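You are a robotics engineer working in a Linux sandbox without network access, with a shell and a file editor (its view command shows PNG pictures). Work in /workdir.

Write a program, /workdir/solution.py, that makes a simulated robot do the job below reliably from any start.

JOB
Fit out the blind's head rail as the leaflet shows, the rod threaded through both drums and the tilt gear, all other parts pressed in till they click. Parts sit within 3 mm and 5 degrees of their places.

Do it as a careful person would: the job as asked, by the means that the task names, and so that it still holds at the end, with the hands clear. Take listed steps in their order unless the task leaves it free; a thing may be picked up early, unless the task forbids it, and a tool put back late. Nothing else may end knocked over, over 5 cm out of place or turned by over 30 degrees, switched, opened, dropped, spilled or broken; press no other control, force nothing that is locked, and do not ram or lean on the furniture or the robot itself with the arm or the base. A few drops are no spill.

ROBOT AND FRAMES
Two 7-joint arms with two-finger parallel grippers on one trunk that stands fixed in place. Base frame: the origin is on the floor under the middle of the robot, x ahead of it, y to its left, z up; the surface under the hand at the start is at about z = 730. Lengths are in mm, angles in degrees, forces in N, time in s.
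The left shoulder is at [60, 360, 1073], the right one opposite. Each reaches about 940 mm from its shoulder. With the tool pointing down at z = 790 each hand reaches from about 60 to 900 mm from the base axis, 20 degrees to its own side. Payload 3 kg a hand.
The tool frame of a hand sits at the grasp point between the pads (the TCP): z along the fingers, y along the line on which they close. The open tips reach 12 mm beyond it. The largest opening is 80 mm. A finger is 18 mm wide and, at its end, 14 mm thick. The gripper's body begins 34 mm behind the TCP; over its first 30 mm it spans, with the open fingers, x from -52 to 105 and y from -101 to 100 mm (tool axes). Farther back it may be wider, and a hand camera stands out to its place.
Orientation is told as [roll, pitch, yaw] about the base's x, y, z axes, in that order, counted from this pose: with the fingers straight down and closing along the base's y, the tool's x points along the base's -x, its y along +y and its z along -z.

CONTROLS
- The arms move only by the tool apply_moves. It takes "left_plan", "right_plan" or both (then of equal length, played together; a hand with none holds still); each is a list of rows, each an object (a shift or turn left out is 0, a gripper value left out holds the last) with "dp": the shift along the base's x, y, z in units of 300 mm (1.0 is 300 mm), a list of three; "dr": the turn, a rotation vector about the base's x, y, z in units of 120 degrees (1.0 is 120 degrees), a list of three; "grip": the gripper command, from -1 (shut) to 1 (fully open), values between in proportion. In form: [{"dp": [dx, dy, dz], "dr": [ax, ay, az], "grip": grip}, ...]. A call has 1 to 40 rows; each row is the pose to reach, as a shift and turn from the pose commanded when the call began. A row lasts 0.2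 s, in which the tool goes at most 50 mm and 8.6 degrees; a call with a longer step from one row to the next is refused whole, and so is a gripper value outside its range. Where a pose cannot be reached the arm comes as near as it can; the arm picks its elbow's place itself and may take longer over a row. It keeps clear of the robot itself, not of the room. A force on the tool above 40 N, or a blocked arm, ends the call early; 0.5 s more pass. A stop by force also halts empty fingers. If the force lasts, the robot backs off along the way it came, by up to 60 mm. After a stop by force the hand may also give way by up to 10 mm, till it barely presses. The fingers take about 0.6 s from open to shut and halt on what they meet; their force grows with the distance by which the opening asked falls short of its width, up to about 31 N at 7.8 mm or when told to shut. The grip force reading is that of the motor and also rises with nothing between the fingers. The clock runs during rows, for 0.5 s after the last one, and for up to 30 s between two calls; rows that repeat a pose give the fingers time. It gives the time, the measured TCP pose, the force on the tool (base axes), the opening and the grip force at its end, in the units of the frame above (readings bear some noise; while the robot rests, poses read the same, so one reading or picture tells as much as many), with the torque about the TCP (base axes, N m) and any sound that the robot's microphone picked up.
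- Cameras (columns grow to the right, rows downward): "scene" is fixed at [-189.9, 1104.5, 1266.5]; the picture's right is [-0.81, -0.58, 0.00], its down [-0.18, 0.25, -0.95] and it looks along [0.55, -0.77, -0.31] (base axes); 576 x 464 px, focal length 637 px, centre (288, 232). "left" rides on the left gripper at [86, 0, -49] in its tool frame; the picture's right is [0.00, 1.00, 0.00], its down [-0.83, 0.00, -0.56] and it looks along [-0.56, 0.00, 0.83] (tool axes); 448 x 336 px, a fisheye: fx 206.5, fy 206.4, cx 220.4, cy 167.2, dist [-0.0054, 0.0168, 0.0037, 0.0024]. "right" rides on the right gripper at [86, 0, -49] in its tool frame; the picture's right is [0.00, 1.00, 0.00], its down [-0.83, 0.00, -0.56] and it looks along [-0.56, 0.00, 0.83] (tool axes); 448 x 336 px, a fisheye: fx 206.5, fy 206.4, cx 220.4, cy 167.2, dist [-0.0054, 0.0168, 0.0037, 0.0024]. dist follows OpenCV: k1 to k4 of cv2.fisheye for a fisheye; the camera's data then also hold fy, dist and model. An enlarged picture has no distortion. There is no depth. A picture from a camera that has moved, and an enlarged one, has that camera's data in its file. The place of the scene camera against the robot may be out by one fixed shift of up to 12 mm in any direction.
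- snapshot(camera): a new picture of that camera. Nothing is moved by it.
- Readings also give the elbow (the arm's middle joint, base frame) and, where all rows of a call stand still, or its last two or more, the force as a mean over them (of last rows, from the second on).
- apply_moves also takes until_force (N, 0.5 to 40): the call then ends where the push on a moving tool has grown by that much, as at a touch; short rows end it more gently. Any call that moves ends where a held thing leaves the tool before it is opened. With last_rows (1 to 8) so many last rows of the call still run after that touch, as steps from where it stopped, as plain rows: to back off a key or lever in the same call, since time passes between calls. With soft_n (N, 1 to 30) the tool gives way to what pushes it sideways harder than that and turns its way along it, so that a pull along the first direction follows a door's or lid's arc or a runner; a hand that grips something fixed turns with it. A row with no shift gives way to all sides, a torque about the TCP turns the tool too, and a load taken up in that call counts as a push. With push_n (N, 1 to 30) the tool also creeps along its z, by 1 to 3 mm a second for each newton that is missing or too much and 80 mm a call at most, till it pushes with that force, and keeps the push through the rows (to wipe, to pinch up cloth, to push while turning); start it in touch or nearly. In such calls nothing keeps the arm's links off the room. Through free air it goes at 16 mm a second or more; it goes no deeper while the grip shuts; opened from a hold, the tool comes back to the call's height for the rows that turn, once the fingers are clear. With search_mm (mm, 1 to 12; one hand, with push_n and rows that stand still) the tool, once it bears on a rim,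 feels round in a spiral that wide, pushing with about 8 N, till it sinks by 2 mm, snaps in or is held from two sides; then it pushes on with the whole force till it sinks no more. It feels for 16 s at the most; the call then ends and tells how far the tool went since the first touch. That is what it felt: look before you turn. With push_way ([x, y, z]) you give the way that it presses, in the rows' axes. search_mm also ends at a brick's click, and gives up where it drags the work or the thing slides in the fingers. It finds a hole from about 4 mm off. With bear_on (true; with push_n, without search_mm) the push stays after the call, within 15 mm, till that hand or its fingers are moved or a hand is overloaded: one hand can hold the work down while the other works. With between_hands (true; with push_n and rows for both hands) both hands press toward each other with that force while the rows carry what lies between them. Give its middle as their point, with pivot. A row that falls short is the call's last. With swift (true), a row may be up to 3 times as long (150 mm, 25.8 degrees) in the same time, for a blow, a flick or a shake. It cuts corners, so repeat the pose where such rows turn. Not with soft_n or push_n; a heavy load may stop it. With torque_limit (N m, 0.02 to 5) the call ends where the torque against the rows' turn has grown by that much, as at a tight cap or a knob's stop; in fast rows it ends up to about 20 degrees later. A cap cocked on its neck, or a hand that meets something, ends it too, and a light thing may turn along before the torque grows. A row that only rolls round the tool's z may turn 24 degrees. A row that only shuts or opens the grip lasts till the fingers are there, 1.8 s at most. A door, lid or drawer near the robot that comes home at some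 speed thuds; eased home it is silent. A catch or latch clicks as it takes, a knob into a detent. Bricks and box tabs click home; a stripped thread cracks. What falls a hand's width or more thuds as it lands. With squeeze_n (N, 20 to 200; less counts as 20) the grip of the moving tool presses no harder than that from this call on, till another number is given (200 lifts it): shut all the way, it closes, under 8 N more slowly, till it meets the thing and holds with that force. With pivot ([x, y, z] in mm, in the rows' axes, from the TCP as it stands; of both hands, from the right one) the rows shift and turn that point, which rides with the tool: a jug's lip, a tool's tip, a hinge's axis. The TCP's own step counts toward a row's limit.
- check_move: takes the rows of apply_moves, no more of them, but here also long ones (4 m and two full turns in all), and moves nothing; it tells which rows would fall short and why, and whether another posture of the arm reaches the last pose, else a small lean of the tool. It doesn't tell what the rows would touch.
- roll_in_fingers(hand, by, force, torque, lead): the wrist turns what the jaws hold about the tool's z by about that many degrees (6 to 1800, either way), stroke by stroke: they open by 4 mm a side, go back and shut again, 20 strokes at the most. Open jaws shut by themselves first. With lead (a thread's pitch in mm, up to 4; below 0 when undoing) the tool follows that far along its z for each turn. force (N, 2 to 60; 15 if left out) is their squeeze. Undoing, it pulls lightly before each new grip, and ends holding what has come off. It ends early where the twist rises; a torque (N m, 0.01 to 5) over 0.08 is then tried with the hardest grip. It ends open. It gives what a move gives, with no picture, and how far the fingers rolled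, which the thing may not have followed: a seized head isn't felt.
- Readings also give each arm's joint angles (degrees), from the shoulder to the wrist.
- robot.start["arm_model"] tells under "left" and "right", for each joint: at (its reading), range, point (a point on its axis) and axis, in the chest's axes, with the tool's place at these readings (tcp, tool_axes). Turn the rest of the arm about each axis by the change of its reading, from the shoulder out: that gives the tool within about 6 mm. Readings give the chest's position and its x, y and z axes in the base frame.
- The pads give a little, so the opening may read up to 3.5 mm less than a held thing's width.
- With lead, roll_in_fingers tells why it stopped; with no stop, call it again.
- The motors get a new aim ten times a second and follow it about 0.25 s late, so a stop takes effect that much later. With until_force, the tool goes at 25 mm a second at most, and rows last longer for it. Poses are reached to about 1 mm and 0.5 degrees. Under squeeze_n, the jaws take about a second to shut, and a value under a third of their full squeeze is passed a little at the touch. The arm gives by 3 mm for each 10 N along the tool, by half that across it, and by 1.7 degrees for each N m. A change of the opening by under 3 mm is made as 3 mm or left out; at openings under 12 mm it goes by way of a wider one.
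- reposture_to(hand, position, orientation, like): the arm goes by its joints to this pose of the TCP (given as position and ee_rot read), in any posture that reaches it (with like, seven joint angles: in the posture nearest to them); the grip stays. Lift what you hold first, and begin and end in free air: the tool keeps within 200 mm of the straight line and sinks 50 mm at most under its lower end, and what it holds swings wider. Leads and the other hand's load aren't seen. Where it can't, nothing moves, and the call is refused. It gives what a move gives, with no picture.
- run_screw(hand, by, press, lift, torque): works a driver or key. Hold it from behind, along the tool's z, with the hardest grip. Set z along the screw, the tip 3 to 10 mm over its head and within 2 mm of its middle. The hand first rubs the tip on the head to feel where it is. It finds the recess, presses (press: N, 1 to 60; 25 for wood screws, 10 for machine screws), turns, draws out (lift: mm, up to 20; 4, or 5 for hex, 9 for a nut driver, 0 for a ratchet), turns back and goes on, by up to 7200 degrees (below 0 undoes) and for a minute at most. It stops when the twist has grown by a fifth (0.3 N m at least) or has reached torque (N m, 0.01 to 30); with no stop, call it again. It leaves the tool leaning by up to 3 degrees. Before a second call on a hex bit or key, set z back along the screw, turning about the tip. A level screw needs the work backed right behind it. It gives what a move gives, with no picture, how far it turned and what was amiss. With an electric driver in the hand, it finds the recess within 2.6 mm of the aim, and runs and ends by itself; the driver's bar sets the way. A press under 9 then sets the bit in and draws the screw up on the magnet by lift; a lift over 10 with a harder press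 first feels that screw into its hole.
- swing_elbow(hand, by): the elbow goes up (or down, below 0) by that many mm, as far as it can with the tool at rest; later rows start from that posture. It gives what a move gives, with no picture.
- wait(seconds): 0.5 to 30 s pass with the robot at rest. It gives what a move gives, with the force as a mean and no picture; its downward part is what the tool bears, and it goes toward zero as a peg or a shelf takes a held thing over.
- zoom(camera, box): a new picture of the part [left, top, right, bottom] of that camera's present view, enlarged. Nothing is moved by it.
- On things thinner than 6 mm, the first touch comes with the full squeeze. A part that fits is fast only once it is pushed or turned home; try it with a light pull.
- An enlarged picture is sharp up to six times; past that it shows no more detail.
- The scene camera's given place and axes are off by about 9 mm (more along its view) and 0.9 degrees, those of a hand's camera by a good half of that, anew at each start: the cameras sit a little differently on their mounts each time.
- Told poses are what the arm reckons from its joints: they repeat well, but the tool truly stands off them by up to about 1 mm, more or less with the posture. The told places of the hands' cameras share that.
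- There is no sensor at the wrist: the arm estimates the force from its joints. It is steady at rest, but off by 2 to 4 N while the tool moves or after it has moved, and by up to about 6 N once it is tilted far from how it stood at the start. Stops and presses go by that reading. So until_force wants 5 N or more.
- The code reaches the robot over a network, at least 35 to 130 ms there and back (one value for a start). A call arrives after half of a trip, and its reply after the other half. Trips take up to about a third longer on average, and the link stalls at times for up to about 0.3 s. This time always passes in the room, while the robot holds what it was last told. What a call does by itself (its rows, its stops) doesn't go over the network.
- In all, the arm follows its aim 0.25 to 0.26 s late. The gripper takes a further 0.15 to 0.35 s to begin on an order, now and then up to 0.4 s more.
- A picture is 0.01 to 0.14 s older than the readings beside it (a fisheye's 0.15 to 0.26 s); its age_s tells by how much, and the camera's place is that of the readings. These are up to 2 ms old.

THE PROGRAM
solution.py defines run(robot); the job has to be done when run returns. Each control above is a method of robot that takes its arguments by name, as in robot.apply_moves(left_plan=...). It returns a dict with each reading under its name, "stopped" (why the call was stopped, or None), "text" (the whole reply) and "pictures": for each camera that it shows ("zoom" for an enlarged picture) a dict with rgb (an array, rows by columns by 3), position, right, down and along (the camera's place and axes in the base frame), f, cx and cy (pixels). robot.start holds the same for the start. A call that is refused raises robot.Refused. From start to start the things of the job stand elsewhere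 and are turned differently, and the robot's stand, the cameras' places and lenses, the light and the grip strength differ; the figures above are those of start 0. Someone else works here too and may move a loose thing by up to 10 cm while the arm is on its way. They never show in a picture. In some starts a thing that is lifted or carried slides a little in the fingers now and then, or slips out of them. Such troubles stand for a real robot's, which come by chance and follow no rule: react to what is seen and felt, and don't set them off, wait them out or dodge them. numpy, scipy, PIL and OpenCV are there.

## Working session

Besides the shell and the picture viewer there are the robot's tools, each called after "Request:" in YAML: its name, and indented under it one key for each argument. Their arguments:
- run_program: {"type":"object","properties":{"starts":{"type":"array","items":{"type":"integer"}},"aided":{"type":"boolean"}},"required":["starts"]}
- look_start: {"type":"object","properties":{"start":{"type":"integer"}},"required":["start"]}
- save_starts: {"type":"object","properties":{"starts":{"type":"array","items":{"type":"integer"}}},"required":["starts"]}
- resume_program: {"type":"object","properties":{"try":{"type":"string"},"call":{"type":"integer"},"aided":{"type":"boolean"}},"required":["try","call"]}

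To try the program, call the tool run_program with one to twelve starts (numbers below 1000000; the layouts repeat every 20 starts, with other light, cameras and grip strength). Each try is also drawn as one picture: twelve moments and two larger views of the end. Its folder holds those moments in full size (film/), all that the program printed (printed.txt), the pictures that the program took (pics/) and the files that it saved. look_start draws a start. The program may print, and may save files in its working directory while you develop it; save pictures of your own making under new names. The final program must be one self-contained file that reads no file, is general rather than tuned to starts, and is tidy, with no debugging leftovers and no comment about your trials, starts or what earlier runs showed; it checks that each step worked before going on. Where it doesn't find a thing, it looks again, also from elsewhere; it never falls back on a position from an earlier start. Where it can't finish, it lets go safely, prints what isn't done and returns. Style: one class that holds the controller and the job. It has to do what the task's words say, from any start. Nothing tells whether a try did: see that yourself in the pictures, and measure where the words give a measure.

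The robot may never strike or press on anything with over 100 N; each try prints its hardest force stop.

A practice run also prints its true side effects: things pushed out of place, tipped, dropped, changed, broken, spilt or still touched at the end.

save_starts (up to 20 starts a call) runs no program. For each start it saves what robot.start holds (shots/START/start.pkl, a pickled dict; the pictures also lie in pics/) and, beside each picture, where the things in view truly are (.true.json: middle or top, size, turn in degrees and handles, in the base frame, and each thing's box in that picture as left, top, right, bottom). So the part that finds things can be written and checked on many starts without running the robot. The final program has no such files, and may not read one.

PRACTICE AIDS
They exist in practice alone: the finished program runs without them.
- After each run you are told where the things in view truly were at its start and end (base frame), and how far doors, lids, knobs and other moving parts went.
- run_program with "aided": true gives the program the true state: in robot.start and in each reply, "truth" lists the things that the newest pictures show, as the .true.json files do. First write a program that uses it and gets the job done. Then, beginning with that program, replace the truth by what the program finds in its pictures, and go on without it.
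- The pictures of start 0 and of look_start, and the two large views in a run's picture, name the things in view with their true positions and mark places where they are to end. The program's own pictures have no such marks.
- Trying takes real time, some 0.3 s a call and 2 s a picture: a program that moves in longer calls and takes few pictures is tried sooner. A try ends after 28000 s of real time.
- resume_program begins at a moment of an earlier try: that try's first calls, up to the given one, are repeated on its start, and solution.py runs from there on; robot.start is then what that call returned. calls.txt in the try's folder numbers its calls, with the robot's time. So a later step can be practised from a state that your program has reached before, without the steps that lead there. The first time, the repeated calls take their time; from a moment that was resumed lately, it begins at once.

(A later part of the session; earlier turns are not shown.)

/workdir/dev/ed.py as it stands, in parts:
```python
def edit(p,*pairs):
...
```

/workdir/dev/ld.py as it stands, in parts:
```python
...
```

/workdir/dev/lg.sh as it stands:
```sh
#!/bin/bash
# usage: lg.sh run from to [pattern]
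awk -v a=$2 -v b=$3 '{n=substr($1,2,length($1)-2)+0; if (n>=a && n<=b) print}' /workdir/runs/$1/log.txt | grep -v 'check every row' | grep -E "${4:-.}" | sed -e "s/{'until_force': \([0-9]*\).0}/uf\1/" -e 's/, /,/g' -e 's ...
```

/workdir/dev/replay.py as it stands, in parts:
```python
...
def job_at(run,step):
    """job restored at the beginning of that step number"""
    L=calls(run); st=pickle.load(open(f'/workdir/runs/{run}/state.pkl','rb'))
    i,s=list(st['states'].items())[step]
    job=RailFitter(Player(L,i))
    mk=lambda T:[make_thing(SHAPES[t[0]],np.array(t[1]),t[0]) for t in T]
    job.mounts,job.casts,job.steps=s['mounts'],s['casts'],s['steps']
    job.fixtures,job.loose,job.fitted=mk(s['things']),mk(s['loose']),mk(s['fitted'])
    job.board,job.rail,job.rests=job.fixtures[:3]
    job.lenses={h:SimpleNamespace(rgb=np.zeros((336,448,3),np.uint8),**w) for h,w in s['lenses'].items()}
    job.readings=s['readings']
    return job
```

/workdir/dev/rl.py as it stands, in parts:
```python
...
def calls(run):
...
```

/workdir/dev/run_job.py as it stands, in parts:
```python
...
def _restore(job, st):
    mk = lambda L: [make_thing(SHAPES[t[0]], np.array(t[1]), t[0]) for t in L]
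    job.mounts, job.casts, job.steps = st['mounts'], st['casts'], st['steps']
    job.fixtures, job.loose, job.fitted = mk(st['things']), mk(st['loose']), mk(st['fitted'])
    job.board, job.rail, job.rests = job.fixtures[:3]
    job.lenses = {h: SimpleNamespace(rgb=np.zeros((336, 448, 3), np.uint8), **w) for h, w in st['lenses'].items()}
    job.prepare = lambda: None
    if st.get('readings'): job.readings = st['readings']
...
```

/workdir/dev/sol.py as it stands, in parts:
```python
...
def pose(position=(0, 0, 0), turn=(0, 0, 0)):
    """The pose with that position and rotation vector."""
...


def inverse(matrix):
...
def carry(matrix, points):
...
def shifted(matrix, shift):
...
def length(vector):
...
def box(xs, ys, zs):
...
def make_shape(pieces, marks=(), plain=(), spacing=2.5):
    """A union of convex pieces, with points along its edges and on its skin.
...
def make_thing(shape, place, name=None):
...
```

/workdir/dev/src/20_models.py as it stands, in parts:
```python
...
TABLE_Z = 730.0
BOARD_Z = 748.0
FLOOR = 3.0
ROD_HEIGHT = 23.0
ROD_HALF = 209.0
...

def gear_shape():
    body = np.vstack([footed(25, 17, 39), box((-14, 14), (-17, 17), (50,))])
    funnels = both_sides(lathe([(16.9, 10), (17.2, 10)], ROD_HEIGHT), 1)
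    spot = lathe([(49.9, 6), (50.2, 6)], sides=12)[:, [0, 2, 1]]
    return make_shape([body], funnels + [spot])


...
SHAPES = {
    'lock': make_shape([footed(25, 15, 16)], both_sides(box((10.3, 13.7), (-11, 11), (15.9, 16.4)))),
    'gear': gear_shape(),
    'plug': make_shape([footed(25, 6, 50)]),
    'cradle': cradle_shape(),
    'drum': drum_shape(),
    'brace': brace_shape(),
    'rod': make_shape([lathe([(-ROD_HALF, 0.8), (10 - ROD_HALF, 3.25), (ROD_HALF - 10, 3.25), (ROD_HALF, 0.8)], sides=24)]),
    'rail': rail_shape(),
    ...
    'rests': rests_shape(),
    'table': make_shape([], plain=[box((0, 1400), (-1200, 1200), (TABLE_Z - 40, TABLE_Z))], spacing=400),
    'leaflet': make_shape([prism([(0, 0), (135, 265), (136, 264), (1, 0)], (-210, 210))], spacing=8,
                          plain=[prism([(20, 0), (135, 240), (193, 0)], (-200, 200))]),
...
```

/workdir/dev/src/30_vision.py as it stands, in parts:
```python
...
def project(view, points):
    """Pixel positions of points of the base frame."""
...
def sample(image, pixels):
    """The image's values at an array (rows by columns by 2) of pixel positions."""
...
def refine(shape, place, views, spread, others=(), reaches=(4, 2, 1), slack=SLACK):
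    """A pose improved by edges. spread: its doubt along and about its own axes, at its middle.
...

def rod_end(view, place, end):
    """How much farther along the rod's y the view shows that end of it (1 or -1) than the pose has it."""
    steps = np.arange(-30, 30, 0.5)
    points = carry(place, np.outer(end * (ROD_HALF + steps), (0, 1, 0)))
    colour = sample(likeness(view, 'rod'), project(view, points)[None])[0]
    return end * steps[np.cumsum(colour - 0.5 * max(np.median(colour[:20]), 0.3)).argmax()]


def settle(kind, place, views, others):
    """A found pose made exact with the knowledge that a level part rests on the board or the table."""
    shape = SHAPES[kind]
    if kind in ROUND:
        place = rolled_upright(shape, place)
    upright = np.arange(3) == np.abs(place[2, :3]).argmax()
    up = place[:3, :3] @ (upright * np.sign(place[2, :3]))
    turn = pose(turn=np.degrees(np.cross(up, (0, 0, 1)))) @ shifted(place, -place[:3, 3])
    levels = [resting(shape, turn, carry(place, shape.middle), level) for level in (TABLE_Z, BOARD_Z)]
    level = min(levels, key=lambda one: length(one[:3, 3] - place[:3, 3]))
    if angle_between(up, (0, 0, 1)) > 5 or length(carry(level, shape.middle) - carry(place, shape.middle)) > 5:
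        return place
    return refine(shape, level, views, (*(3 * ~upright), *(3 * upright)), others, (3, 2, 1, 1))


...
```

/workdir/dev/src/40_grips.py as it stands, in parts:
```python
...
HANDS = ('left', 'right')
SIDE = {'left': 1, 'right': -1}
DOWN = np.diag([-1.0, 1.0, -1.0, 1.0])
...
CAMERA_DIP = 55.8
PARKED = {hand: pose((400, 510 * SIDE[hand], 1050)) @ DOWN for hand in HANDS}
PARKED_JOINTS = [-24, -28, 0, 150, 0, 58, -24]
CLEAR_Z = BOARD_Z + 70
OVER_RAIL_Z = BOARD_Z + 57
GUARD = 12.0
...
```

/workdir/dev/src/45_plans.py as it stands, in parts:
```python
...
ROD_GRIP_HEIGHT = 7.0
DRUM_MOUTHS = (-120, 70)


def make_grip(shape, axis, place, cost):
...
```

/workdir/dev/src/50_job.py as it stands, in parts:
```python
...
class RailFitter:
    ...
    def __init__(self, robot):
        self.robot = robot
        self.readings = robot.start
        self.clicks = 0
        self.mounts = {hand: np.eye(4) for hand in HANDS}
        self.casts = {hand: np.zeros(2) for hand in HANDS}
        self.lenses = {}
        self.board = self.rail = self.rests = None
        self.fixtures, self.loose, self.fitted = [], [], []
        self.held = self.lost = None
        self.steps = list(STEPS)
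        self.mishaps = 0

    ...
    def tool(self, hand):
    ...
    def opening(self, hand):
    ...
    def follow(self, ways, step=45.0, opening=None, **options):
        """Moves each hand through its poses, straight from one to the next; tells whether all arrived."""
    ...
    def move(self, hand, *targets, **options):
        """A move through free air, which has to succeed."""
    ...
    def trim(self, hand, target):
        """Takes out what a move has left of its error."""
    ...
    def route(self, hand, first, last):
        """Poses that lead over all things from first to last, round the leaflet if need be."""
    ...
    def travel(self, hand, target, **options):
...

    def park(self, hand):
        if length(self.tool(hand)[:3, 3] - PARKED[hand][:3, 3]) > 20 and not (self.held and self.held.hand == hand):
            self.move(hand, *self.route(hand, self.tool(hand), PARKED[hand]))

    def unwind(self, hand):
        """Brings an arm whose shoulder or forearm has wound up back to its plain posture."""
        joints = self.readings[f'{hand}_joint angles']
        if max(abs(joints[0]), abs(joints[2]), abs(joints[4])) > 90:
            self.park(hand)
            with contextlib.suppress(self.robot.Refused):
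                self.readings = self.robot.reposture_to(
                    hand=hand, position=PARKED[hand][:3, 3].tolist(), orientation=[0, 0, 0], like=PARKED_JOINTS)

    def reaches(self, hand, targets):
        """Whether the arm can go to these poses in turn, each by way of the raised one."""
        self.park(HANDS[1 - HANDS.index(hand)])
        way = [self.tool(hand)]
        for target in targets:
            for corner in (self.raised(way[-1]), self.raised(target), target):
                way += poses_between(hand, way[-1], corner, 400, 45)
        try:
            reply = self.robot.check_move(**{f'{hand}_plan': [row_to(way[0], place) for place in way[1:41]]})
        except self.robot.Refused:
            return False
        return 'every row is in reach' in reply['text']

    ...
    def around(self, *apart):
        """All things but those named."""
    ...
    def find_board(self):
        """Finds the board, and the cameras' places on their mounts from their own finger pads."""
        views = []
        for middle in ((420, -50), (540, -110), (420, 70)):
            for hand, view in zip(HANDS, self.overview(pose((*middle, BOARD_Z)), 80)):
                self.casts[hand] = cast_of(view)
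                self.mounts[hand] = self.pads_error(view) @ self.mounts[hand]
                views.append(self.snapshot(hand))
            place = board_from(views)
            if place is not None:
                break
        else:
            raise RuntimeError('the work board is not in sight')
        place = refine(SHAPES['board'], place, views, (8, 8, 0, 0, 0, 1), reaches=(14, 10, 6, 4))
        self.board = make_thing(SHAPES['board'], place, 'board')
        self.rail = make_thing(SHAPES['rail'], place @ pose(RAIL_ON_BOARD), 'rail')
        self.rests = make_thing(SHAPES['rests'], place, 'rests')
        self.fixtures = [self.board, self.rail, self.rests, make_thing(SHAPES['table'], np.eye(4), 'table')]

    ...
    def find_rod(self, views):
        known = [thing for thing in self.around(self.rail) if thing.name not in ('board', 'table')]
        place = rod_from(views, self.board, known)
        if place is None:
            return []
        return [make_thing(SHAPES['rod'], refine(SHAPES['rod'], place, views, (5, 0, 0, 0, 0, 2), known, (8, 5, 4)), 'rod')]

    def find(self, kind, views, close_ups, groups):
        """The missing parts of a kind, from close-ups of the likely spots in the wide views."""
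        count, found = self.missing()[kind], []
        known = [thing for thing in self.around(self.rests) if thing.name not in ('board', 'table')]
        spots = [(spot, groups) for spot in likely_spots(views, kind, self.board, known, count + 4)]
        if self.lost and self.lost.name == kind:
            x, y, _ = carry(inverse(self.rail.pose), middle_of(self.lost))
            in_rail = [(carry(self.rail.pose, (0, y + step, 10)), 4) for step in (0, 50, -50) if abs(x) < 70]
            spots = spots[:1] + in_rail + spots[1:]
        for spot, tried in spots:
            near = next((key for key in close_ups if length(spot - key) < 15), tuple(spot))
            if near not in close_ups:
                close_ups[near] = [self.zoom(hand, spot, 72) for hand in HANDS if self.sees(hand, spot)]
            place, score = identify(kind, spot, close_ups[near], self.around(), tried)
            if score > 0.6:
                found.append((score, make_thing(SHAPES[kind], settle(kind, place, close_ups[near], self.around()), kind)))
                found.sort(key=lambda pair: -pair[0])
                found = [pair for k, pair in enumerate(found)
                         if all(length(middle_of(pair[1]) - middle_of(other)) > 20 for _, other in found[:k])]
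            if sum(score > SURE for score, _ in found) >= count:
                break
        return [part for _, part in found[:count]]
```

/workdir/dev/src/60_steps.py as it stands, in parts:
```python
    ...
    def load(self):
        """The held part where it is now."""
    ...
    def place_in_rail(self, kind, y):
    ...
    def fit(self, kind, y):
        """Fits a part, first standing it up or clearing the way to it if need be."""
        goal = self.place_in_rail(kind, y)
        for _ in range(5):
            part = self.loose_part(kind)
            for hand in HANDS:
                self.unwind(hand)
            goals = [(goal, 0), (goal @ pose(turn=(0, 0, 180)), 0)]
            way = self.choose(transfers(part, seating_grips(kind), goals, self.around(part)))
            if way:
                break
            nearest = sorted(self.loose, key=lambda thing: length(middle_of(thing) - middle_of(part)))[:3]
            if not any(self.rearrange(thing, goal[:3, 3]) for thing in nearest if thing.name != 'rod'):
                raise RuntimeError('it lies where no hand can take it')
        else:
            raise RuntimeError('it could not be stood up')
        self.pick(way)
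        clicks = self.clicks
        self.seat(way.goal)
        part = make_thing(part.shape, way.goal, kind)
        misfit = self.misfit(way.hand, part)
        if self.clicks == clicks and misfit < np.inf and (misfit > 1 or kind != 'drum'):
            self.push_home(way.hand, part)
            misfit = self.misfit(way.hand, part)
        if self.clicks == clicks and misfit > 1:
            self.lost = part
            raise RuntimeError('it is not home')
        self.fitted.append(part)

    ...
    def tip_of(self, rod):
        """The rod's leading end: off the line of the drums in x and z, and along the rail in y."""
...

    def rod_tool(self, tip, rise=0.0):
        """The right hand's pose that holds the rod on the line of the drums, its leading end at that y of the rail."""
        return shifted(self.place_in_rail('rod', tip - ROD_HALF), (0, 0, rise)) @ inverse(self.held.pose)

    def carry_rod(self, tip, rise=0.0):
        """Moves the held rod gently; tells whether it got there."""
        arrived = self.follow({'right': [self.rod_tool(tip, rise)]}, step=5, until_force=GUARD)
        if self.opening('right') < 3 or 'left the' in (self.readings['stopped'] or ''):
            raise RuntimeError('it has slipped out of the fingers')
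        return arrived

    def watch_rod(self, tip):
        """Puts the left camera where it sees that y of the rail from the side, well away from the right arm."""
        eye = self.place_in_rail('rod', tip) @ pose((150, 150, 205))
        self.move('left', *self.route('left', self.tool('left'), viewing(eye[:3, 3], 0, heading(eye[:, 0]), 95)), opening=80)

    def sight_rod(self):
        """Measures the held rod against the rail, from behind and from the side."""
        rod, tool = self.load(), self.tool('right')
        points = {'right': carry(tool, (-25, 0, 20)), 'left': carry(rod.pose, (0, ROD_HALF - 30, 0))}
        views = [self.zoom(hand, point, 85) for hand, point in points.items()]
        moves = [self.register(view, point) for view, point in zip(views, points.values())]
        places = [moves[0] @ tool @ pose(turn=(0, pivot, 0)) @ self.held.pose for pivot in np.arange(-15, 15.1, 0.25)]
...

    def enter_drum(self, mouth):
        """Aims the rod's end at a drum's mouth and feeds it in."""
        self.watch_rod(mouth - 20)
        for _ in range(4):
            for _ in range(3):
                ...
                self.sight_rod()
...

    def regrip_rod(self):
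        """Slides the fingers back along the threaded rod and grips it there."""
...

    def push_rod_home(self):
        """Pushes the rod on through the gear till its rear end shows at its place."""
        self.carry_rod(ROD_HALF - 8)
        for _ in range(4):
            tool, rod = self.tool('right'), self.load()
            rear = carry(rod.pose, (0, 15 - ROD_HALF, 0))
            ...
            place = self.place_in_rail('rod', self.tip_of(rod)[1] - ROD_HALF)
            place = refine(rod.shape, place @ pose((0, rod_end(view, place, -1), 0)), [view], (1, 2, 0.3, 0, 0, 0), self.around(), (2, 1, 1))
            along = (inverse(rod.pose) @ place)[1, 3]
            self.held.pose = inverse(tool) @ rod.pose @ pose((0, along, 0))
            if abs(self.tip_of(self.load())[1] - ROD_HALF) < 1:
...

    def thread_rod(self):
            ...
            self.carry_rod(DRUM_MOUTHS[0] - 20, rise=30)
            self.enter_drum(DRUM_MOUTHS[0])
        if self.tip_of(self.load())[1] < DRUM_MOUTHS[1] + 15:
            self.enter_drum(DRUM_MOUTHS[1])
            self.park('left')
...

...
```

View /workdir/dev/out/a.png

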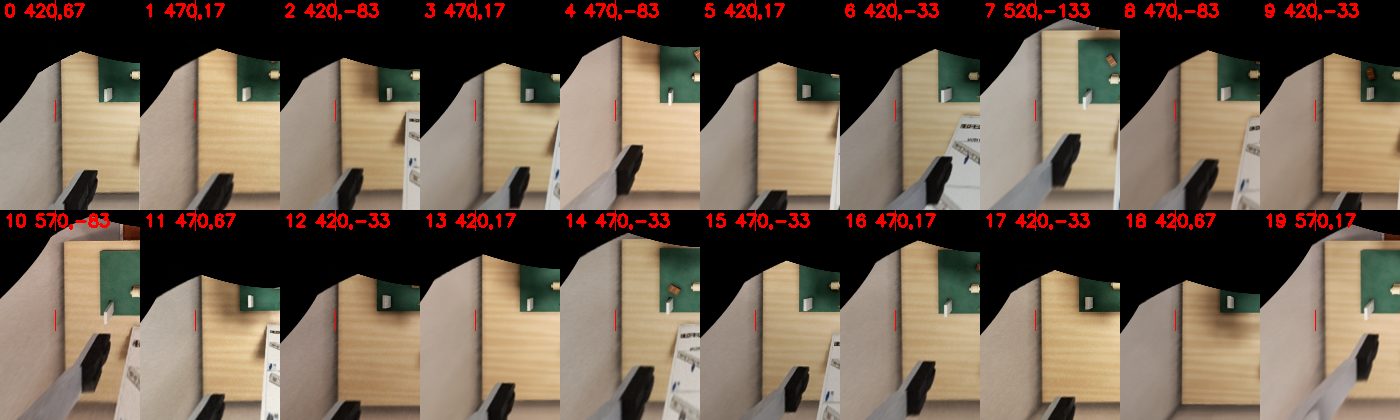

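View /workdir/dev/out/b.png

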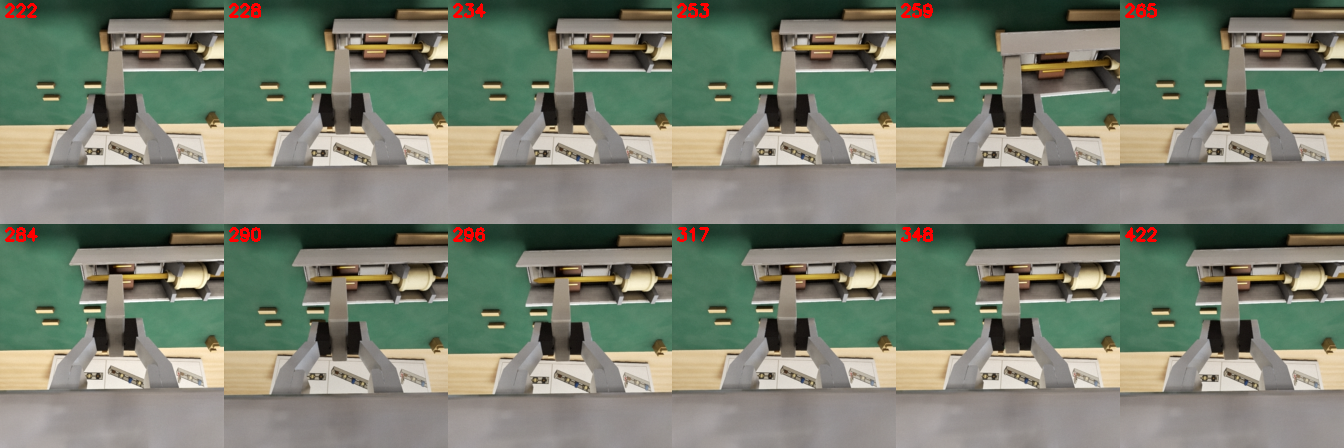

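```bash
cd /workdir/dev && python3 - <<'E'
from ed import edit
edit('20_models.py',
("(-ROD_HALF, 0.8), (10 - ROD_HALF, 3.25), (ROD_HALF - 10, 3.25), (ROD_HALF, 0.8)","(-ROD_HALF, 1), (6 - ROD_HALF, 3.25), (ROD_HALF - 6, 3.25), (ROD_HALF, 1)"),
("""    'table': make_shape([], plain=[box((0, 1400), (-1200, 1200), (TABLE_Z - 40, TABLE_Z))], spacing=400),
""","""    'table': table_shape(),
"""),
("""def gear_shape():""",'''def table_shape():
    """The table under the board and the wall at its right end."""
    top = box((-600, 600), (WALL_Y, 1200), (TABLE_Z - BOARD_Z - 40, TABLE_Z - BOARD_Z))
    return make_shape([], plain=[top, box((-600, 600), (WALL_Y - 100, WALL_Y), (-40, 800))], spacing=400)


def gear_shape():'''),
("FLOOR = 3.0\n","WALL_Y = -600.0\nFLOOR = 3.0\n"))
edit('30_vision.py',
(("def rod_end(view","def settle("),'''def rod_end(view, place, end):
    """How much farther along the rod's y the view shows that end of it (1 or -1) than the pose has it."""
    tip = carry(place, (0, end * ROD_HALF, 0))
    across = np.cross(place[:3, 1], tip - view.eye[:3, 3])
    steps, sides = np.arange(-45, 45, 0.25), np.arange(-10, 10.1, 0.25)
    points = tip + end * steps[:, None, None] * place[:3, 1] + sides[:, None] * across / length(across)
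    strip = sample(view.rgb.astype(np.float32), project(view, points.reshape(-1, 3)).reshape(len(steps), len(sides), 2))
    yellow = strip[..., :2].min(axis=2) - strip[..., 2]
    along, aside = np.mgrid[-48:49, -24:25] * 0.25
    outside = np.maximum(along, np.abs(aside) - np.minimum(1 - 0.38 * along, 3.2))
    steps, allowed = steps[48:-48], 0
    for width, weights in ((6.0, np.where(np.abs(aside) < 3.2, 1, 0.3 * (along < 0))), (1.2, along > -7)):
        inner, outer = (weights * (side * outside > 0) * (np.abs(outside) < width) for side in (-1, 1))
        scores = cv2.matchTemplate(yellow, np.float32(inner / inner.sum() - outer / outer.sum()), cv2.TM_CCORR)
        best = steps[np.argmax(scores.max(axis=1) + allowed)]
        allowed = np.where(np.abs(steps - best) < 4, 0, -np.inf)
    return end * best


'''))
edit('40_grips.py',
("""PARKED = {hand: pose((400, 510 * SIDE[hand], 1050)) @ DOWN for hand in HANDS}
PARKED_JOINTS = [-24, -28, 0, 150, 0, 58, -24]
""","""PLAIN_JOINTS = [18, -28, 0, 150, 0, 58, 18]
"""))
edit('45_plans.py',("DRUM_MOUTHS = (-120, 70)\n","DRUM_MOUTHS = (-120, 70)\nGEAR_MOUTH = 163\n"))
edit('50_job.py',
(("    def park(self, hand):","    def reaches("),'''    def park(self, hand):
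        """Puts an idle hand out of the other's way, short of the wall."""
        wall = carry(self.board.pose, (0, WALL_Y, 0))[1]
        place = pose((400, max(510 * SIDE[hand], wall + 150), 1050)) @ DOWN
        if length(self.tool(hand)[:3, 3] - place[:3, 3]) > 20 and not (self.held and self.held.hand == hand):
            self.move(hand, *self.route(hand, self.tool(hand), place))

    def unwind(self, hand):
        """Brings an arm whose shoulder or forearm has wound up back to its plain posture."""
        joints = self.readings[f'{hand}_joint angles']
        if max(abs(joints[0]), abs(joints[2]), abs(joints[4])) > 90:
            position = [390, 230 * SIDE[hand], 1050]
            self.travel(hand, pose(position) @ DOWN)
            with contextlib.suppress(self.robot.Refused):
                self.readings = self.robot.reposture_to(hand=hand, position=position, orientation=[0, 0, 0], like=PLAIN_JOINTS)

'''),
("self.board = self.rail = self.rests = None","self.board = self.rail = self.rests = self.table = None"),
("""        self.fixtures = [self.board, self.rail, self.rests, make_thing(SHAPES['table'], np.eye(4), 'table')]""",
"""        self.table = make_thing(SHAPES['table'], place, 'table')
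        self.fixtures = [self.board, self.rail, self.rests, self.table]"""),
("""        known = [thing for thing in self.around(self.rail) if thing.name not in ('board', 'table')]
""","""        known = self.around(self.rail, self.board, self.table)
"""),
("""        known = [thing for thing in self.around(self.rests) if thing.name not in ('board', 'table')]
""","""        known = self.around(self.rests, self.board, self.table)
"""))
edit('60_steps.py',
(("    def rod_tool(","    def watch_rod("),'''    def rod_tool(self, tip, rise=0.0):
        """The right hand's pose that holds the rod on the line of the drums, its leading end at that y of the rail."""
        return shifted(self.place_in_rail('rod', tip - ROD_HALF), (0, 0, rise)) @ inverse(self.held.pose)

    def carry_rod(self, tip, rise=0.0, swing=(0, 0, 0)):
        """Moves the held rod gently, swung a little about the fingers if asked; tells whether it got there."""
        arrived = self.follow({'right': [self.rod_tool(tip, rise) @ pose(turn=swing)]}, step=5, until_force=GUARD)
        if self.opening('right') < 3:
            raise RuntimeError('it has slipped out of the fingers')
        return arrived

    def feed_rod(self, mouth):
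        """Feeds the rod's end into a funnel, feeling round where it catches; tells whether it went in."""
        for pitch, yaw in ((0, 0), (0, 0), (0, 0.4), (0, -0.4), (0.5, 0), (-0.5, 0), (0, 0.8), (0, -0.8)):
            self.carry_rod(mouth - 10, swing=(0, pitch, yaw))
            self.trim('right', self.rod_tool(mouth - 10) @ pose(turn=(0, pitch, yaw)))
            if self.carry_rod(mouth + 27, swing=(0, pitch, yaw)):
                return True
        self.carry_rod(mouth - 20)
        return False

'''),
(("    def enter_drum(","    def regrip_rod("),'''    def enter(self, mouth):
        """Aims the rod's end at a funnel by sight and feeds it in."""
        self.watch_rod(mouth - 20)
        for _ in range(2):
            for _ in range(3):
                self.carry_rod(mouth - 20)
                self.sight_rod()
                if length(self.tip_of(self.load())[::2]) < 1.5:
                    break
            if self.feed_rod(mouth):
                return
        raise RuntimeError('its end does not go in')

'''),
("""        self.carry_rod(ROD_HALF - 8)
        for _ in range(4):
""","""        if self.tip_of(self.load())[1] < GEAR_MOUTH + 20 and not self.feed_rod(GEAR_MOUTH):
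            self.enter(GEAR_MOUTH)
        for _ in range(5):
"""),
("""            place = refine(rod.shape, place @ pose((0, rod_end(view, place, -1), 0)), [view], (1, 2, 0.3, 0, 0, 0), self.around(), (2, 1, 1))
            along = (inverse(rod.pose) @ place)[1, 3]
""","""            along = (inverse(rod.pose) @ place)[1, 3] + rod_end(view, place, -1)
"""),
("self.enter_drum(DRUM_MOUTHS[0])","self.enter(DRUM_MOUTHS[0])"),("self.enter_drum(DRUM_MOUTHS[1])","self.enter(DRUM_MOUTHS[1])"),
("""            for hand in HANDS:
                self.park(hand)

    def work""","""            for hand in HANDS if self.board else ():
                self.park(hand)

    def work"""))
E
sed -i 's/job.board, job.rail, job.rests = job.fixtures\[:3\]/job.board, job.rail, job.rests, job.table = job.fixtures[:4]/' run_job.py rec.py; sed -i 's/job.board,job.rail,job.rests=job.fixtures\[:3\]/job.board,job.rail,job.rests,job.table=job.fixtures[:4]/' replay.py
cd /workdir && python3 dev/build.py dev/rec.py dev/run_job.py && grep -n "table" dev/t10.py; W=260 dev/lg.sh 012_start2 139 145 | grep -v best_fit; W=260 dev/lg.sh 012_start7 284 340 'STEP|misfit|inspect|snap|push_home'; python3 - <<'E'
import sys; sys.path.insert(0,'/workdir/dev')
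from rl import *
L=calls('012_start2'); print(L[142][2]['text'][:900])
E
```

```text
11:    fx=[make_thing(SHAPES['board'],B,'board'),make_thing(SHAPES['rail'],B@pose(RAIL_ON_BOARD),'rail'),make_thing(SHAPES['rests'],B,'rests'),make_thing(SHAPES['table'],np.eye(4),'table')]
[139] t231.5 R n2 p[337.3,142.2,825.4] r[0.0,0.2,-179.9] F[-0.7,0.0,-0.4] o49.6 
[140] t232.5 R n2 p[337.3,142.2,825.4] r[0.0,0.2,-179.9] F[-0.8,0.2,-0.4] o49.6 
[141] t235.0 R n2 p[337.7,141.8,781.5] r[0.0,0.2,179.7] F[2.9,1.1,0.9] o49.6 uf12 
[142] t238.8 R n20 p[337.9,142.1,778.4] r[-0.1,0.2,180.0] F[1.5,0.1,1.7] o49.6 {'until_force': 26.1} stopped in row 16 (right hand): force changed by as much as was asked; the commanded pose now lies on the row'
[143] t240.2 R n2 p[337.0,142.0,778.5] r[-0.1,0.2,179.5] F[0.2,0.4,0.8] o56.8 
[144] t242.0 R n6 p[336.2,141.9,833.0] r[-0.1,0.3,179.5] F[-0.3,1.0,0.4] o56.8 
[145] register -> <[1.7,0.2,0.0] [0.0,-0.0,-0.1]> 0.2s
[145] misfit -> 0.16 0.4s
[145] STEP drum -95
[284] STEP brace 0
[303] t545.4 R n20 p[440.9,-2.4,807.8] r[0.4,4.0,-0.1] F[-0.2,-2.3,1.2] o18.8 {'until_force': 19.2} ['heard: snap'] stopped in row 15 (right hand): force changed by as much as was asked; the commanded pose now lies on the row'
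[306] misfit -> 0.21 0.6s
[306] STEP plug -219
[319] t571.9 R n20 p[439.1,-220.6,798.3] r[-0.4,0.0,-0.1] F[0.9,0.3,5.2] o11.5 uf19 ['heard: snap'] stopped in row 15 (right hand): force changed by as much as was asked; the commanded pose now lies on the row'
[322] misfit -> 0.32 0.5s
[325] misfit -> 0.28 0.6s
[326] misfit -> 0.21 0.4s
[327] misfit -> 0.54 0.7s
[328] misfit -> 0.28 0.7s
[331] misfit -> 0.43 0.6s
[332] misfit -> 0.17 0.5s
[333] misfit -> 0.24 0.7s
[334] misfit -> 0.18 0.7s
[335] misfit -> 0.16 0.4s
[336] misfit -> 0.52 0.4s
[336] inspect -> () 5.8s
t: 238.8
left_position: [399.7, 509.8, 1049.7]
left_ee_rot: [-0.2, 0.1, -0.1]
left_wrist_force: [-1.2, -2.8, -0.4]
left_wrist_torque: [0.21, 0.05, -0.06]
left_opening: 52.7
left_grip_force: 0.0
left_joint angles: [-12.9, -30.5, -10.5, 151.5, -6.0, 58.8, -18.9]
left_elbow: [-31.1, 354.1, 1386.1]
right_position: [337.9, 142.1, 778.4]
right_ee_rot: [-0.1, 0.2, 180.0]
right_wrist_force: [1.5, 0.1, 1.7]
right_wrist_torque: [-0.06, 0.03, 0.03]
right_opening: 49.6
right_grip_force: 33.0
right_joint angles: [36.7, 36.1, 22.7, 119.4, -28.0, 29.4, -99.8]
right_elbow: [240.0, -186.9, 1283.0]
right joints allow a turn about the tool's z of: [270.0, -130.0]
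chest position: [0.1, 0.2, 1073.0]
chest axes: [[1.0, 0.0, 0.0], [0.0, 1.0, 0.0], [0.0, 0.0, 1.0]]
stopped in row 16 (right hand): the force on the tool changed by as much as was asked; the commanded pose now lies on the row's line, as far along a
```

```bash
cd /workdir/dev && sed -i "s/make_thing(SHAPES\['table'\],np.eye(4),'table')/make_thing(SHAPES['table'],B,'table')/" t10.py && (timeout 500 python3 t10.py 2>&1 | tail -22 | cut -c1-170); ls out | head -40; ls /workdir/runs | head -12
```

```text
a.png
b.png
cal.pkl
p1.txt
p2.txt
rodends.pkl
002_start1
003_start0
004_start0
005_start0
006_start0
007_start0
008_start1
008_start10
008_start13
008_start14
008_start16
008_start17
```

```bash
cd /workdir/dev && cat t10.py | head -50; ls /workdir/runs/002_start1 /workdir/runs/002_start1/pics | head -50
```

```text
from rl import *
import json,glob,time,sys
NAMES={'tape drum':'drum','tilt rod':'rod','cord lock':'lock','end plug':'plug','drum cradle':'cradle','tilt gear':'gear','centre brace':'brace'}
def world(s):
    T={}
    for f in glob.glob(f'/workdir/shots/{s}/pics/*true.json'):
        for t in json.load(open(f))['things']: T[(t['name'],tuple(t['centre']))]=t
    T=list(T.values())
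    rod=[t for t in T if 'rod' in t['name']][0]
    B=pose((rod['centre'][0]-121,rod['centre'][1],748))
    fx=[make_thing(SHAPES['board'],B,'board'),make_thing(SHAPES['rail'],B@pose(RAIL_ON_BOARD),'rail'),make_thing(SHAPES['rests'],B,'rests'),make_thing(SHAPES['table'],B,'table')]
    loose=[]
    for t in T:
        if 'leaflet' in t['name']:
            R=pose(turn=(0,0,t['yaw']+90)); c=np.array([*t['centre'][:2],730]); fx.append(make_thing(SHAPES['leaflet'],shifted(R,c-carry(R,(93,0,0))),'leaflet'))
        if t['name'] not in NAMES: continue
        k=NAMES[t['name']]; sh=SHAPES[k]
        R=pose(turn=(0,0,t['yaw']+90))
        if k=='cradle' and 5<t['tilt']<60: R=pose(turn=(-t['tilt'],0,0))@R
        elif t['tilt']>60 and k!='rod' and k!='drum': R=pose(turn=(0,0,53))@pose(turn=(90,0,0))
        P=shifted(R,np.array(t['centre'])-carry(R,sh.middle))
        loose.append(make_thing(sh,P,k))
    return fx,loose
def seat_pose(rail,kind,y): return rail.pose@pose((0,y,FLOOR+(ROD_HEIGHT-17 if kind=='drum' else 0)))
ORDER=[('lock',-175),('gear',180),('plug',219),('cradle',95),('cradle',-95),('drum',95),('drum',-95),('rod',0),('brace',0),('plug',-219)]
def desc(w):
    tk=w.part.pose@w.grip.pose; pt=w.goal@w.grip.pose
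    return f"{w.hand[0]}({w.grip.pose[0,3]:.0f},{w.grip.pose[2,3]:.0f})w{w.grip.width:.0f}+{w.opening-w.grip.width:.0f}/l{180-tilt_of(tk):.0f},{180-tilt_of(pt):.0f}/s{strain(w.hand,tk):.1f},{strain(w.hand,pt):.1f}"
if __name__=='__main__':
  for s in map(int,sys.argv[1:]):
    fx,loose=world(s); fitted=[]; out=[]; t0=time.time()
    for kind,y in ORDER:
        c=[t for t in loose if t.name==kind]
        if not c: out.append(kind+' unseen'); continue
        part=max(c,key=lambda t:t.pose[1,3]); loose=[t for t in loose if t is not part]
        goal=seat_pose(fx[1],kind,y)
        if kind=='rod': fitted.append(make_thing(part.shape,shifted(goal,(0,0,23)),kind)); continue
        for att in range(4):
            others=fx+loose+fitted
            w=next(transfers(part,seating_grips(kind),[(goal,0),(goal@pose(turn=(0,0,180)),0)],others),None)
            if w:
                if w.grip.cost>0 or att or max(strain(w.hand,part.pose@w.grip.pose),strain(w.hand,w.goal@w.grip.pose))>0.75 or w.opening-w.grip.width<10: out.append(kind+' '+desc(w))
                break
            spots=free_spots(fx[0],others,goal[:3,3])
            for turn in better_turns(part):
                w=next(transfers(part,turning_grips(part,turn),stands_on(part.shape,turn,spots),others),None)
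                if w: break
            if not w: out.append(kind+' NONE'); break
            out.append(f'{kind} MOVE {desc(w)} to {(w.goal[:2,3]-fx[0].pose[:2,3]).round().tolist()} tilt {tilt_of(w.goal):.0f}')
            part.pose=w.goal
/workdir/runs/002_start1:
pics

/workdir/runs/002_start1/pics:
000_left.json
000_left.png
000_right.json
000_right.png
000_scene.json
000_scene.png
```

```bash
cd /workdir/dev && (timeout 550 python3 t10.py $(seq 0 19) 2>&1 | grep -E "NONE|unseen|Error" | cut -c1-200); echo checked; cat > t13.py <<'E'
from rl import *
import glob
for d in sorted(glob.glob('/workdir/runs/00[3-7]*')):
    print(d,len(glob.glob(d+'/pics/*.png')),[f.split('/')[-1] for f in glob.glob(d+'/*.*')][:8])
E
python3 t13.py
```

```text
checked
/workdir/runs/003_start0 14 ['leaf_02.pkl', 'leaf_12.png', 'leaf_01.png', 'leaf_20.pkl', 'calls.txt', 'leaf.png', 'solution.py', 'leaf_21.png']
/workdir/runs/004_start0 33 ['p3.png', 'lockA.png', 'rail4.png', 'p3.pkl', 'braceB.pkl', 'rail1.png', 'calls.txt', 'drumB.pkl']
/workdir/runs/005_start0 23 ['g_front_20.pkl', 'g_side_wide.pkl', 'drum_end.png', 'own_20.png', 'calls.txt', 'own_openR.png', 'g_front_wide.png', 'g_front_open.png']
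/workdir/runs/006_start0 24 ['end_plug2a.pkl', 'tape_drum6b.png', 'tilt_gear1b.pkl', 'cord_lock0a.pkl', 'cord_lock0b.pkl', 'tape_drum5a.png', 'calls.txt', 'end_plug2a.png']
/workdir/runs/007_start0 25 ['rod_held.png', 'tip0.pkl', 'lf_aboveL.png', 'calls.txt', 'rod_held.pkl', 'tip0.png', 'solution.py', 'centre_brace0b.png']
```

Request:
run_program:
  starts: [0,1,13,16]

```text
start 0: the program ran to its end; ended at 15 s after 12 calls; force stops 0; side effects: none; picture: runs/013_start0/film.png
truly, at the start (base frame, mm): tape drum middle [448.0, -68.0, 766.0], turned -90.0 degrees; tape drum middle [448.0, -153.0, 766.0], turned -90.0 degrees; tilt rod middle [541.0, 67.0, 769.0], turned -90.0 degrees; cord lock middle [409.0, -4.0, 756.0], turned -178.0 degrees; end plug middle [530.0, 407.0, 773.0], turned -90.0 degrees; drum cradle middle [512.0, 461.0, 769.0], turned 104.0 degrees; end plug middle [530.0, -273.0, 773.0], turned -90.0 degrees; drum cradle middle [448.0, 172.0, 769.0], turned -90.0 degrees; tilt gear middle [605.0, 361.0, 755.0], turned -136.0 degrees; centre brace middle [448.0, 87.0, 773.0], turned -90.0 degrees; teal work board middle [420.0, 67.0, 751.0], turned -90.0 degrees; head rail middle [340.0, 197.0, 768.0], turned -90.0 degrees; leaflet middle [788.0, 76.0, 863.0], turned -86.0 degrees
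truly, at the end (base frame, mm): tape drum middle [448.0, -68.0, 766.0], turned -90.0 degrees; tape drum middle [448.0, -153.0, 766.0], turned -90.0 degrees; tilt rod middle [541.0, 67.0, 769.0], turned -90.0 degrees; cord lock middle [409.0, -4.0, 756.0], turned -178.0 degrees; end plug middle [530.0, 407.0, 773.0], turned -90.0 degrees; drum cradle middle [512.0, 461.0, 769.0], turned 104.0 degrees; end plug middle [530.0, -273.0, 773.0], turned -90.0 degrees; drum cradle middle [448.0, 172.0, 769.0], turned -90.0 degrees; tilt gear middle [605.0, 361.0, 755.0], turned -136.0 degrees; centre brace middle [448.0, 87.0, 773.0], turned -90.0 degrees; head rail middle [340.0, 197.0, 768.0], turned -90.0 degrees
Stopped: the left hand was stopped: out of reach
Not done: cord lock, tilt gear, end plug, drum cradle, drum cradle, tape drum, tape drum, tilt rod, centre brace, end plug

start 1: the program ran to its end; ended at 797 s after 444 calls; force stops 0; side effects: none; picture: runs/013_start1/film.png
truly, at the start (base frame, mm): tape drum middle [498.0, -118.0, 766.0], turned -90.0 degrees; tape drum middle [498.0, -203.0, 766.0], turned -90.0 degrees; tilt rod middle [591.0, 17.0, 769.0], turned -90.0 degrees; cord lock middle [416.0, -216.0, 756.0], turned -59.0 degrees; end plug middle [580.0, 357.0, 773.0], turned -90.0 degrees; drum cradle middle [541.0, 441.0, 760.0], turned 10.0 degrees; end plug middle [580.0, -323.0, 773.0], turned -90.0 degrees; drum cradle middle [478.0, 112.0, 769.0], turned -99.0 degrees; tilt gear middle [569.0, 303.0, 773.0], turned 47.0 degrees; centre brace middle [498.0, 37.0, 773.0], turned -90.0 degrees; teal work board middle [470.0, 17.0, 751.0], turned -90.0 degrees; head rail middle [390.0, 147.0, 768.0],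 turned -90.0 degrees; leaflet middle [850.0, 87.0, 863.0], turned -92.0 degrees
truly, at the end (base frame, mm): tape drum middle [390.0, 237.0, 777.0], turned -90.0 degrees; tape drum middle [391.0, 47.0, 781.0], turned -90.0 degrees; tilt rod middle [391.0, 125.0, 779.0], turned -90.0 degrees; cord lock middle [392.0, -34.0, 769.0], turned -90.0 degrees; end plug middle [390.0, 360.0, 776.0], turned -90.0 degrees; drum cradle middle [390.0, 236.0, 776.0], turned 90.0 degrees; end plug middle [589.0, -324.0, 773.0], turned -93.0 degrees; drum cradle middle [391.0, 46.0, 780.0], turned -90.0 degrees; tilt gear middle [390.0, 321.0, 777.0], turned 91.0 degrees; centre brace middle [391.0, 141.0, 782.0], turned -89.0 degrees
end plug: it does not go into the rail
end plug: it does not go into the rail
end plug: it does not go into the rail
end plug: it does not go into the rail
end plug: it does not go into the rail
end plug: it does not go into the rail
end plug: it does not go into the rail
Stopped: the end plug could not be fitted
Not done: end plug

start 13: the program ran to its end; ended at 15 s after 12 calls; force stops 0; side effects: none; picture: runs/013_start13/film.png
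truly, at the start (base frame, mm): tape drum middle [448.0, -118.0, 766.0], turned -90.0 degrees; tape drum middle [448.0, -203.0, 766.0], turned -90.0 degrees; tilt rod middle [541.0, 17.0, 769.0], turned -90.0 degrees; cord lock middle [402.0, -20.0, 756.0], turned 10.0 degrees; end plug middle [530.0, 357.0, 773.0], turned -90.0 degrees; drum cradle middle [483.0, 409.0, 769.0], turned 51.0 degrees; end plug middle [530.0, -323.0, 773.0], turned -90.0 degrees; drum cradle middle [448.0, 190.0, 769.0], turned -118.0 degrees; tilt gear middle [507.0, 307.0, 773.0], turned 89.0 degrees; centre brace middle [448.0, 37.0, 773.0], turned -90.0 degrees; leaflet middle [771.0, 76.0, 863.0], turned -107.0 degrees; teal work board middle [420.0, 17.0, 751.0], turned -90.0 degrees; head rail middle [340.0, 147.0, 768.0], turned -90.0 degrees
truly, at the end (base frame, mm): tape drum middle [448.0, -118.0, 766.0], turned -90.0 degrees; tape drum middle [448.0, -203.0, 766.0], turned -90.0 degrees; tilt rod middle [541.0, 17.0, 769.0], turned -90.0 degrees; cord lock middle [402.0, -20.0, 756.0], turned 10.0 degrees; end plug middle [530.0, 357.0, 773.0], turned -90.0 degrees; drum cradle middle [483.0, 409.0, 769.0], turned 51.0 degrees; end plug middle [530.0, -323.0, 773.0], turned -90.0 degrees; drum cradle middle [448.0, 190.0, 769.0], turned -118.0 degrees; tilt gear middle [507.0, 307.0, 773.0], turned 89.0 degrees; centre brace middle [448.0, 37.0, 773.0], turned -90.0 degrees
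Stopped: the left hand was stopped: out of reach
Not done: cord lock, tilt gear, end plug, drum cradle, drum cradle, tape drum, tape drum, tilt rod, centre brace, end plug

start 16: the program ran to its end; ended at 465 s after 269 calls; force stops 0; side effects: none; picture: runs/013_start16/film.png
truly, at the start (base frame, mm): tape drum middle [498.0, -118.0, 766.0], turned -90.0 degrees; tape drum middle [498.0, -203.0, 766.0], turned -90.0 degrees; tilt rod middle [591.0, 17.0, 769.0], turned -90.0 degrees; cord lock middle [403.0, -171.0, 756.0], turned 166.0 degrees; end plug middle [580.0, 357.0, 773.0], turned -90.0 degrees; drum cradle middle [482.0, 105.0, 769.0], turned -30.0 degrees; end plug middle [580.0, -323.0, 773.0], turned -90.0 degrees; drum cradle middle [550.0, 466.0, 753.0], turned 73.0 degrees; tilt gear middle [654.0, 252.0, 755.0], turned 80.0 degrees; centre brace middle [498.0, 37.0, 773.0], turned -90.0 degrees; head rail middle [390.0, 147.0, 768.0], turned -90.0 degrees; teal work board middle [470.0, 17.0, 751.0], turned -90.0 degrees
truly, at the end (base frame, mm): tape drum middle [390.0, 244.0, 773.0], turned -90.0 degrees; tape drum middle [390.0, 54.0, 773.0], turned -90.0 degrees; tilt rod middle [390.0, 148.0, 773.0], turned -90.0 degrees; cord lock middle [390.0, -27.0, 759.0], turned 90.0 degrees; end plug middle [390.0, 367.0, 776.0], turned -90.0 degrees; drum cradle middle [390.0, 53.0, 773.0], turned 90.0 degrees; end plug middle [390.0, -71.0, 776.0], turned -90.0 degrees; drum cradle middle [390.0, 243.0, 773.0], turned 90.0 degrees; tilt gear middle [390.0, 328.0, 776.0], turned 90.0 degrees; centre brace middle [390.0, 148.0, 776.0], turned -90.0 degrees
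The head rail is fitted out.
```

```bash
cd /workdir; W=330 dev/lg.sh 013_start0 5 12 'n[0-9]'; W=330 dev/lg.sh 013_start13 11 11 'n[0-9]'; python3 - <<'E'
import sys; sys.path.insert(0,'/workdir/dev')
from rl import *
L=calls('013_start0')
for i in (6,7,9,11): print(i,L[i][2]['left_joint angles'],L[i][2]['left_elbow'],L[i][2]['right_position'],[l for l in L[i][2]['text'].split('\n') if 'reach' in l])
E
W=150 dev/lg.sh 013_start1 0 260 'STEP|PRINT|sight_rod|rod_end'
```

```text
[6] t5.0 R n6 p[399.8,-382.3,1049.3] r[0.0,0.1,0.0] F[-1.7,0.3,-2.1] o80.0 
[7] t6.8 L n6 p[377.3,311.5,883.6] r[-0.2,32.2,-9.0] F[1.8,1.0,-1.8] o80.0 
[9] t10.5 L n14 p[327.1,294.5,886.7] r[0.2,4.3,61.4] F[2.7,1.2,-0.7] o80.0 
[11] t12.5 L n11 p[315.4,306.6,885.1] r[-2.0,1.2,31.9] F[1.2,2.9,-0.9] o80.0 ['left hand out of reach,approached as far as the arm can: row 5 (row 5: joint 2,4 at its end (1 is at the shoulder); short by 5.0 mm and 6.0 degrees)'] 
[12] t14.8 L n8 p[399.6,510.4,1049.8] r[-0.4,0.1,0.1] F[2.6,4.2,-1.4] o80.0 
[11] t12.8 L n11 p[309.0,266.4,884.5] r[-1.8,-1.3,5.8] F[-1.1,0.4,-2.2] o80.1 ['left hand out of reach,approached as far as the arm can: row 7 (row 7: joint 2,4 at its end (1 is at the shoulder); short by 3.0 mm and 4.0 degrees)'] 
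6 [0.2, -1.5, 15.1, 120.4, 6.5, 84.4, 13.3] [131.0, 338.0, 1391.1] [399.8, -382.3, 1049.3] []
7 [-2.6, 0.4, 11.4, 147.8, -0.1, 64.0, -0.2] [144.1, 347.8, 1388.1] [399.8, -382.2, 1049.3] []
9 [-29.0, -36.9, 55.5, 173.6, 53.0, 44.3, 37.7] [-40.9, 227.0, 1354.1] [399.9, -382.5, 1049.2] []
11 [-47.0, -98.7, 86.4, 173.6, 89.3, 100.6, -8.3] [-92.8, 74.8, 1030.1] [399.9, -382.4, 1049.2] ['left hand out of reach, approached as far as the arm can: row 5 (row 5: joint 2, 4 at its end (1 is at the shoulder); short by 5.0 mm and 6.0 degrees)']
[23] STEP lock -175
[67] STEP gear 180
[84] STEP plug 219
[100] STEP cradle 95
[116] STEP cradle -95
[132] STEP drum 95
[148] STEP drum -95
[165] STEP rod 0
[170] rod_end -> 3.00 0.0s
[177] rod_end -> -4.75 0.0s
[177] sight_rod tip [1.16,-142.53,42.66] held <[0.8,-24.6,9.0] [-127.2,127.2,0.2]>
[182] rod_end -> -0.75 0.0s
[182] sight_rod tip [-0.09,-141.25,1.18] held <[1.5,-24.0,9.7] [127.5,-127.0,0.0]>
[191] rod_end -> -3.75 0.0s
[191] sight_rod tip [0.84,46.87,-1.45] held <[0.7,-20.5,10.4] [-127.5,127.0,0.1]>
[194] rod_end -> 4.75 0.0s
[194] sight_rod tip [0.38,54.26,1.08] held <[0.9,-25.2,10.9] [127.5,-126.9,0.2]>
[206] rod_end -> 18.50 0.0s
[208] STEP brace 0
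[225] STEP plug -219
[252] PRINT end plug: it does not go into the rail
```

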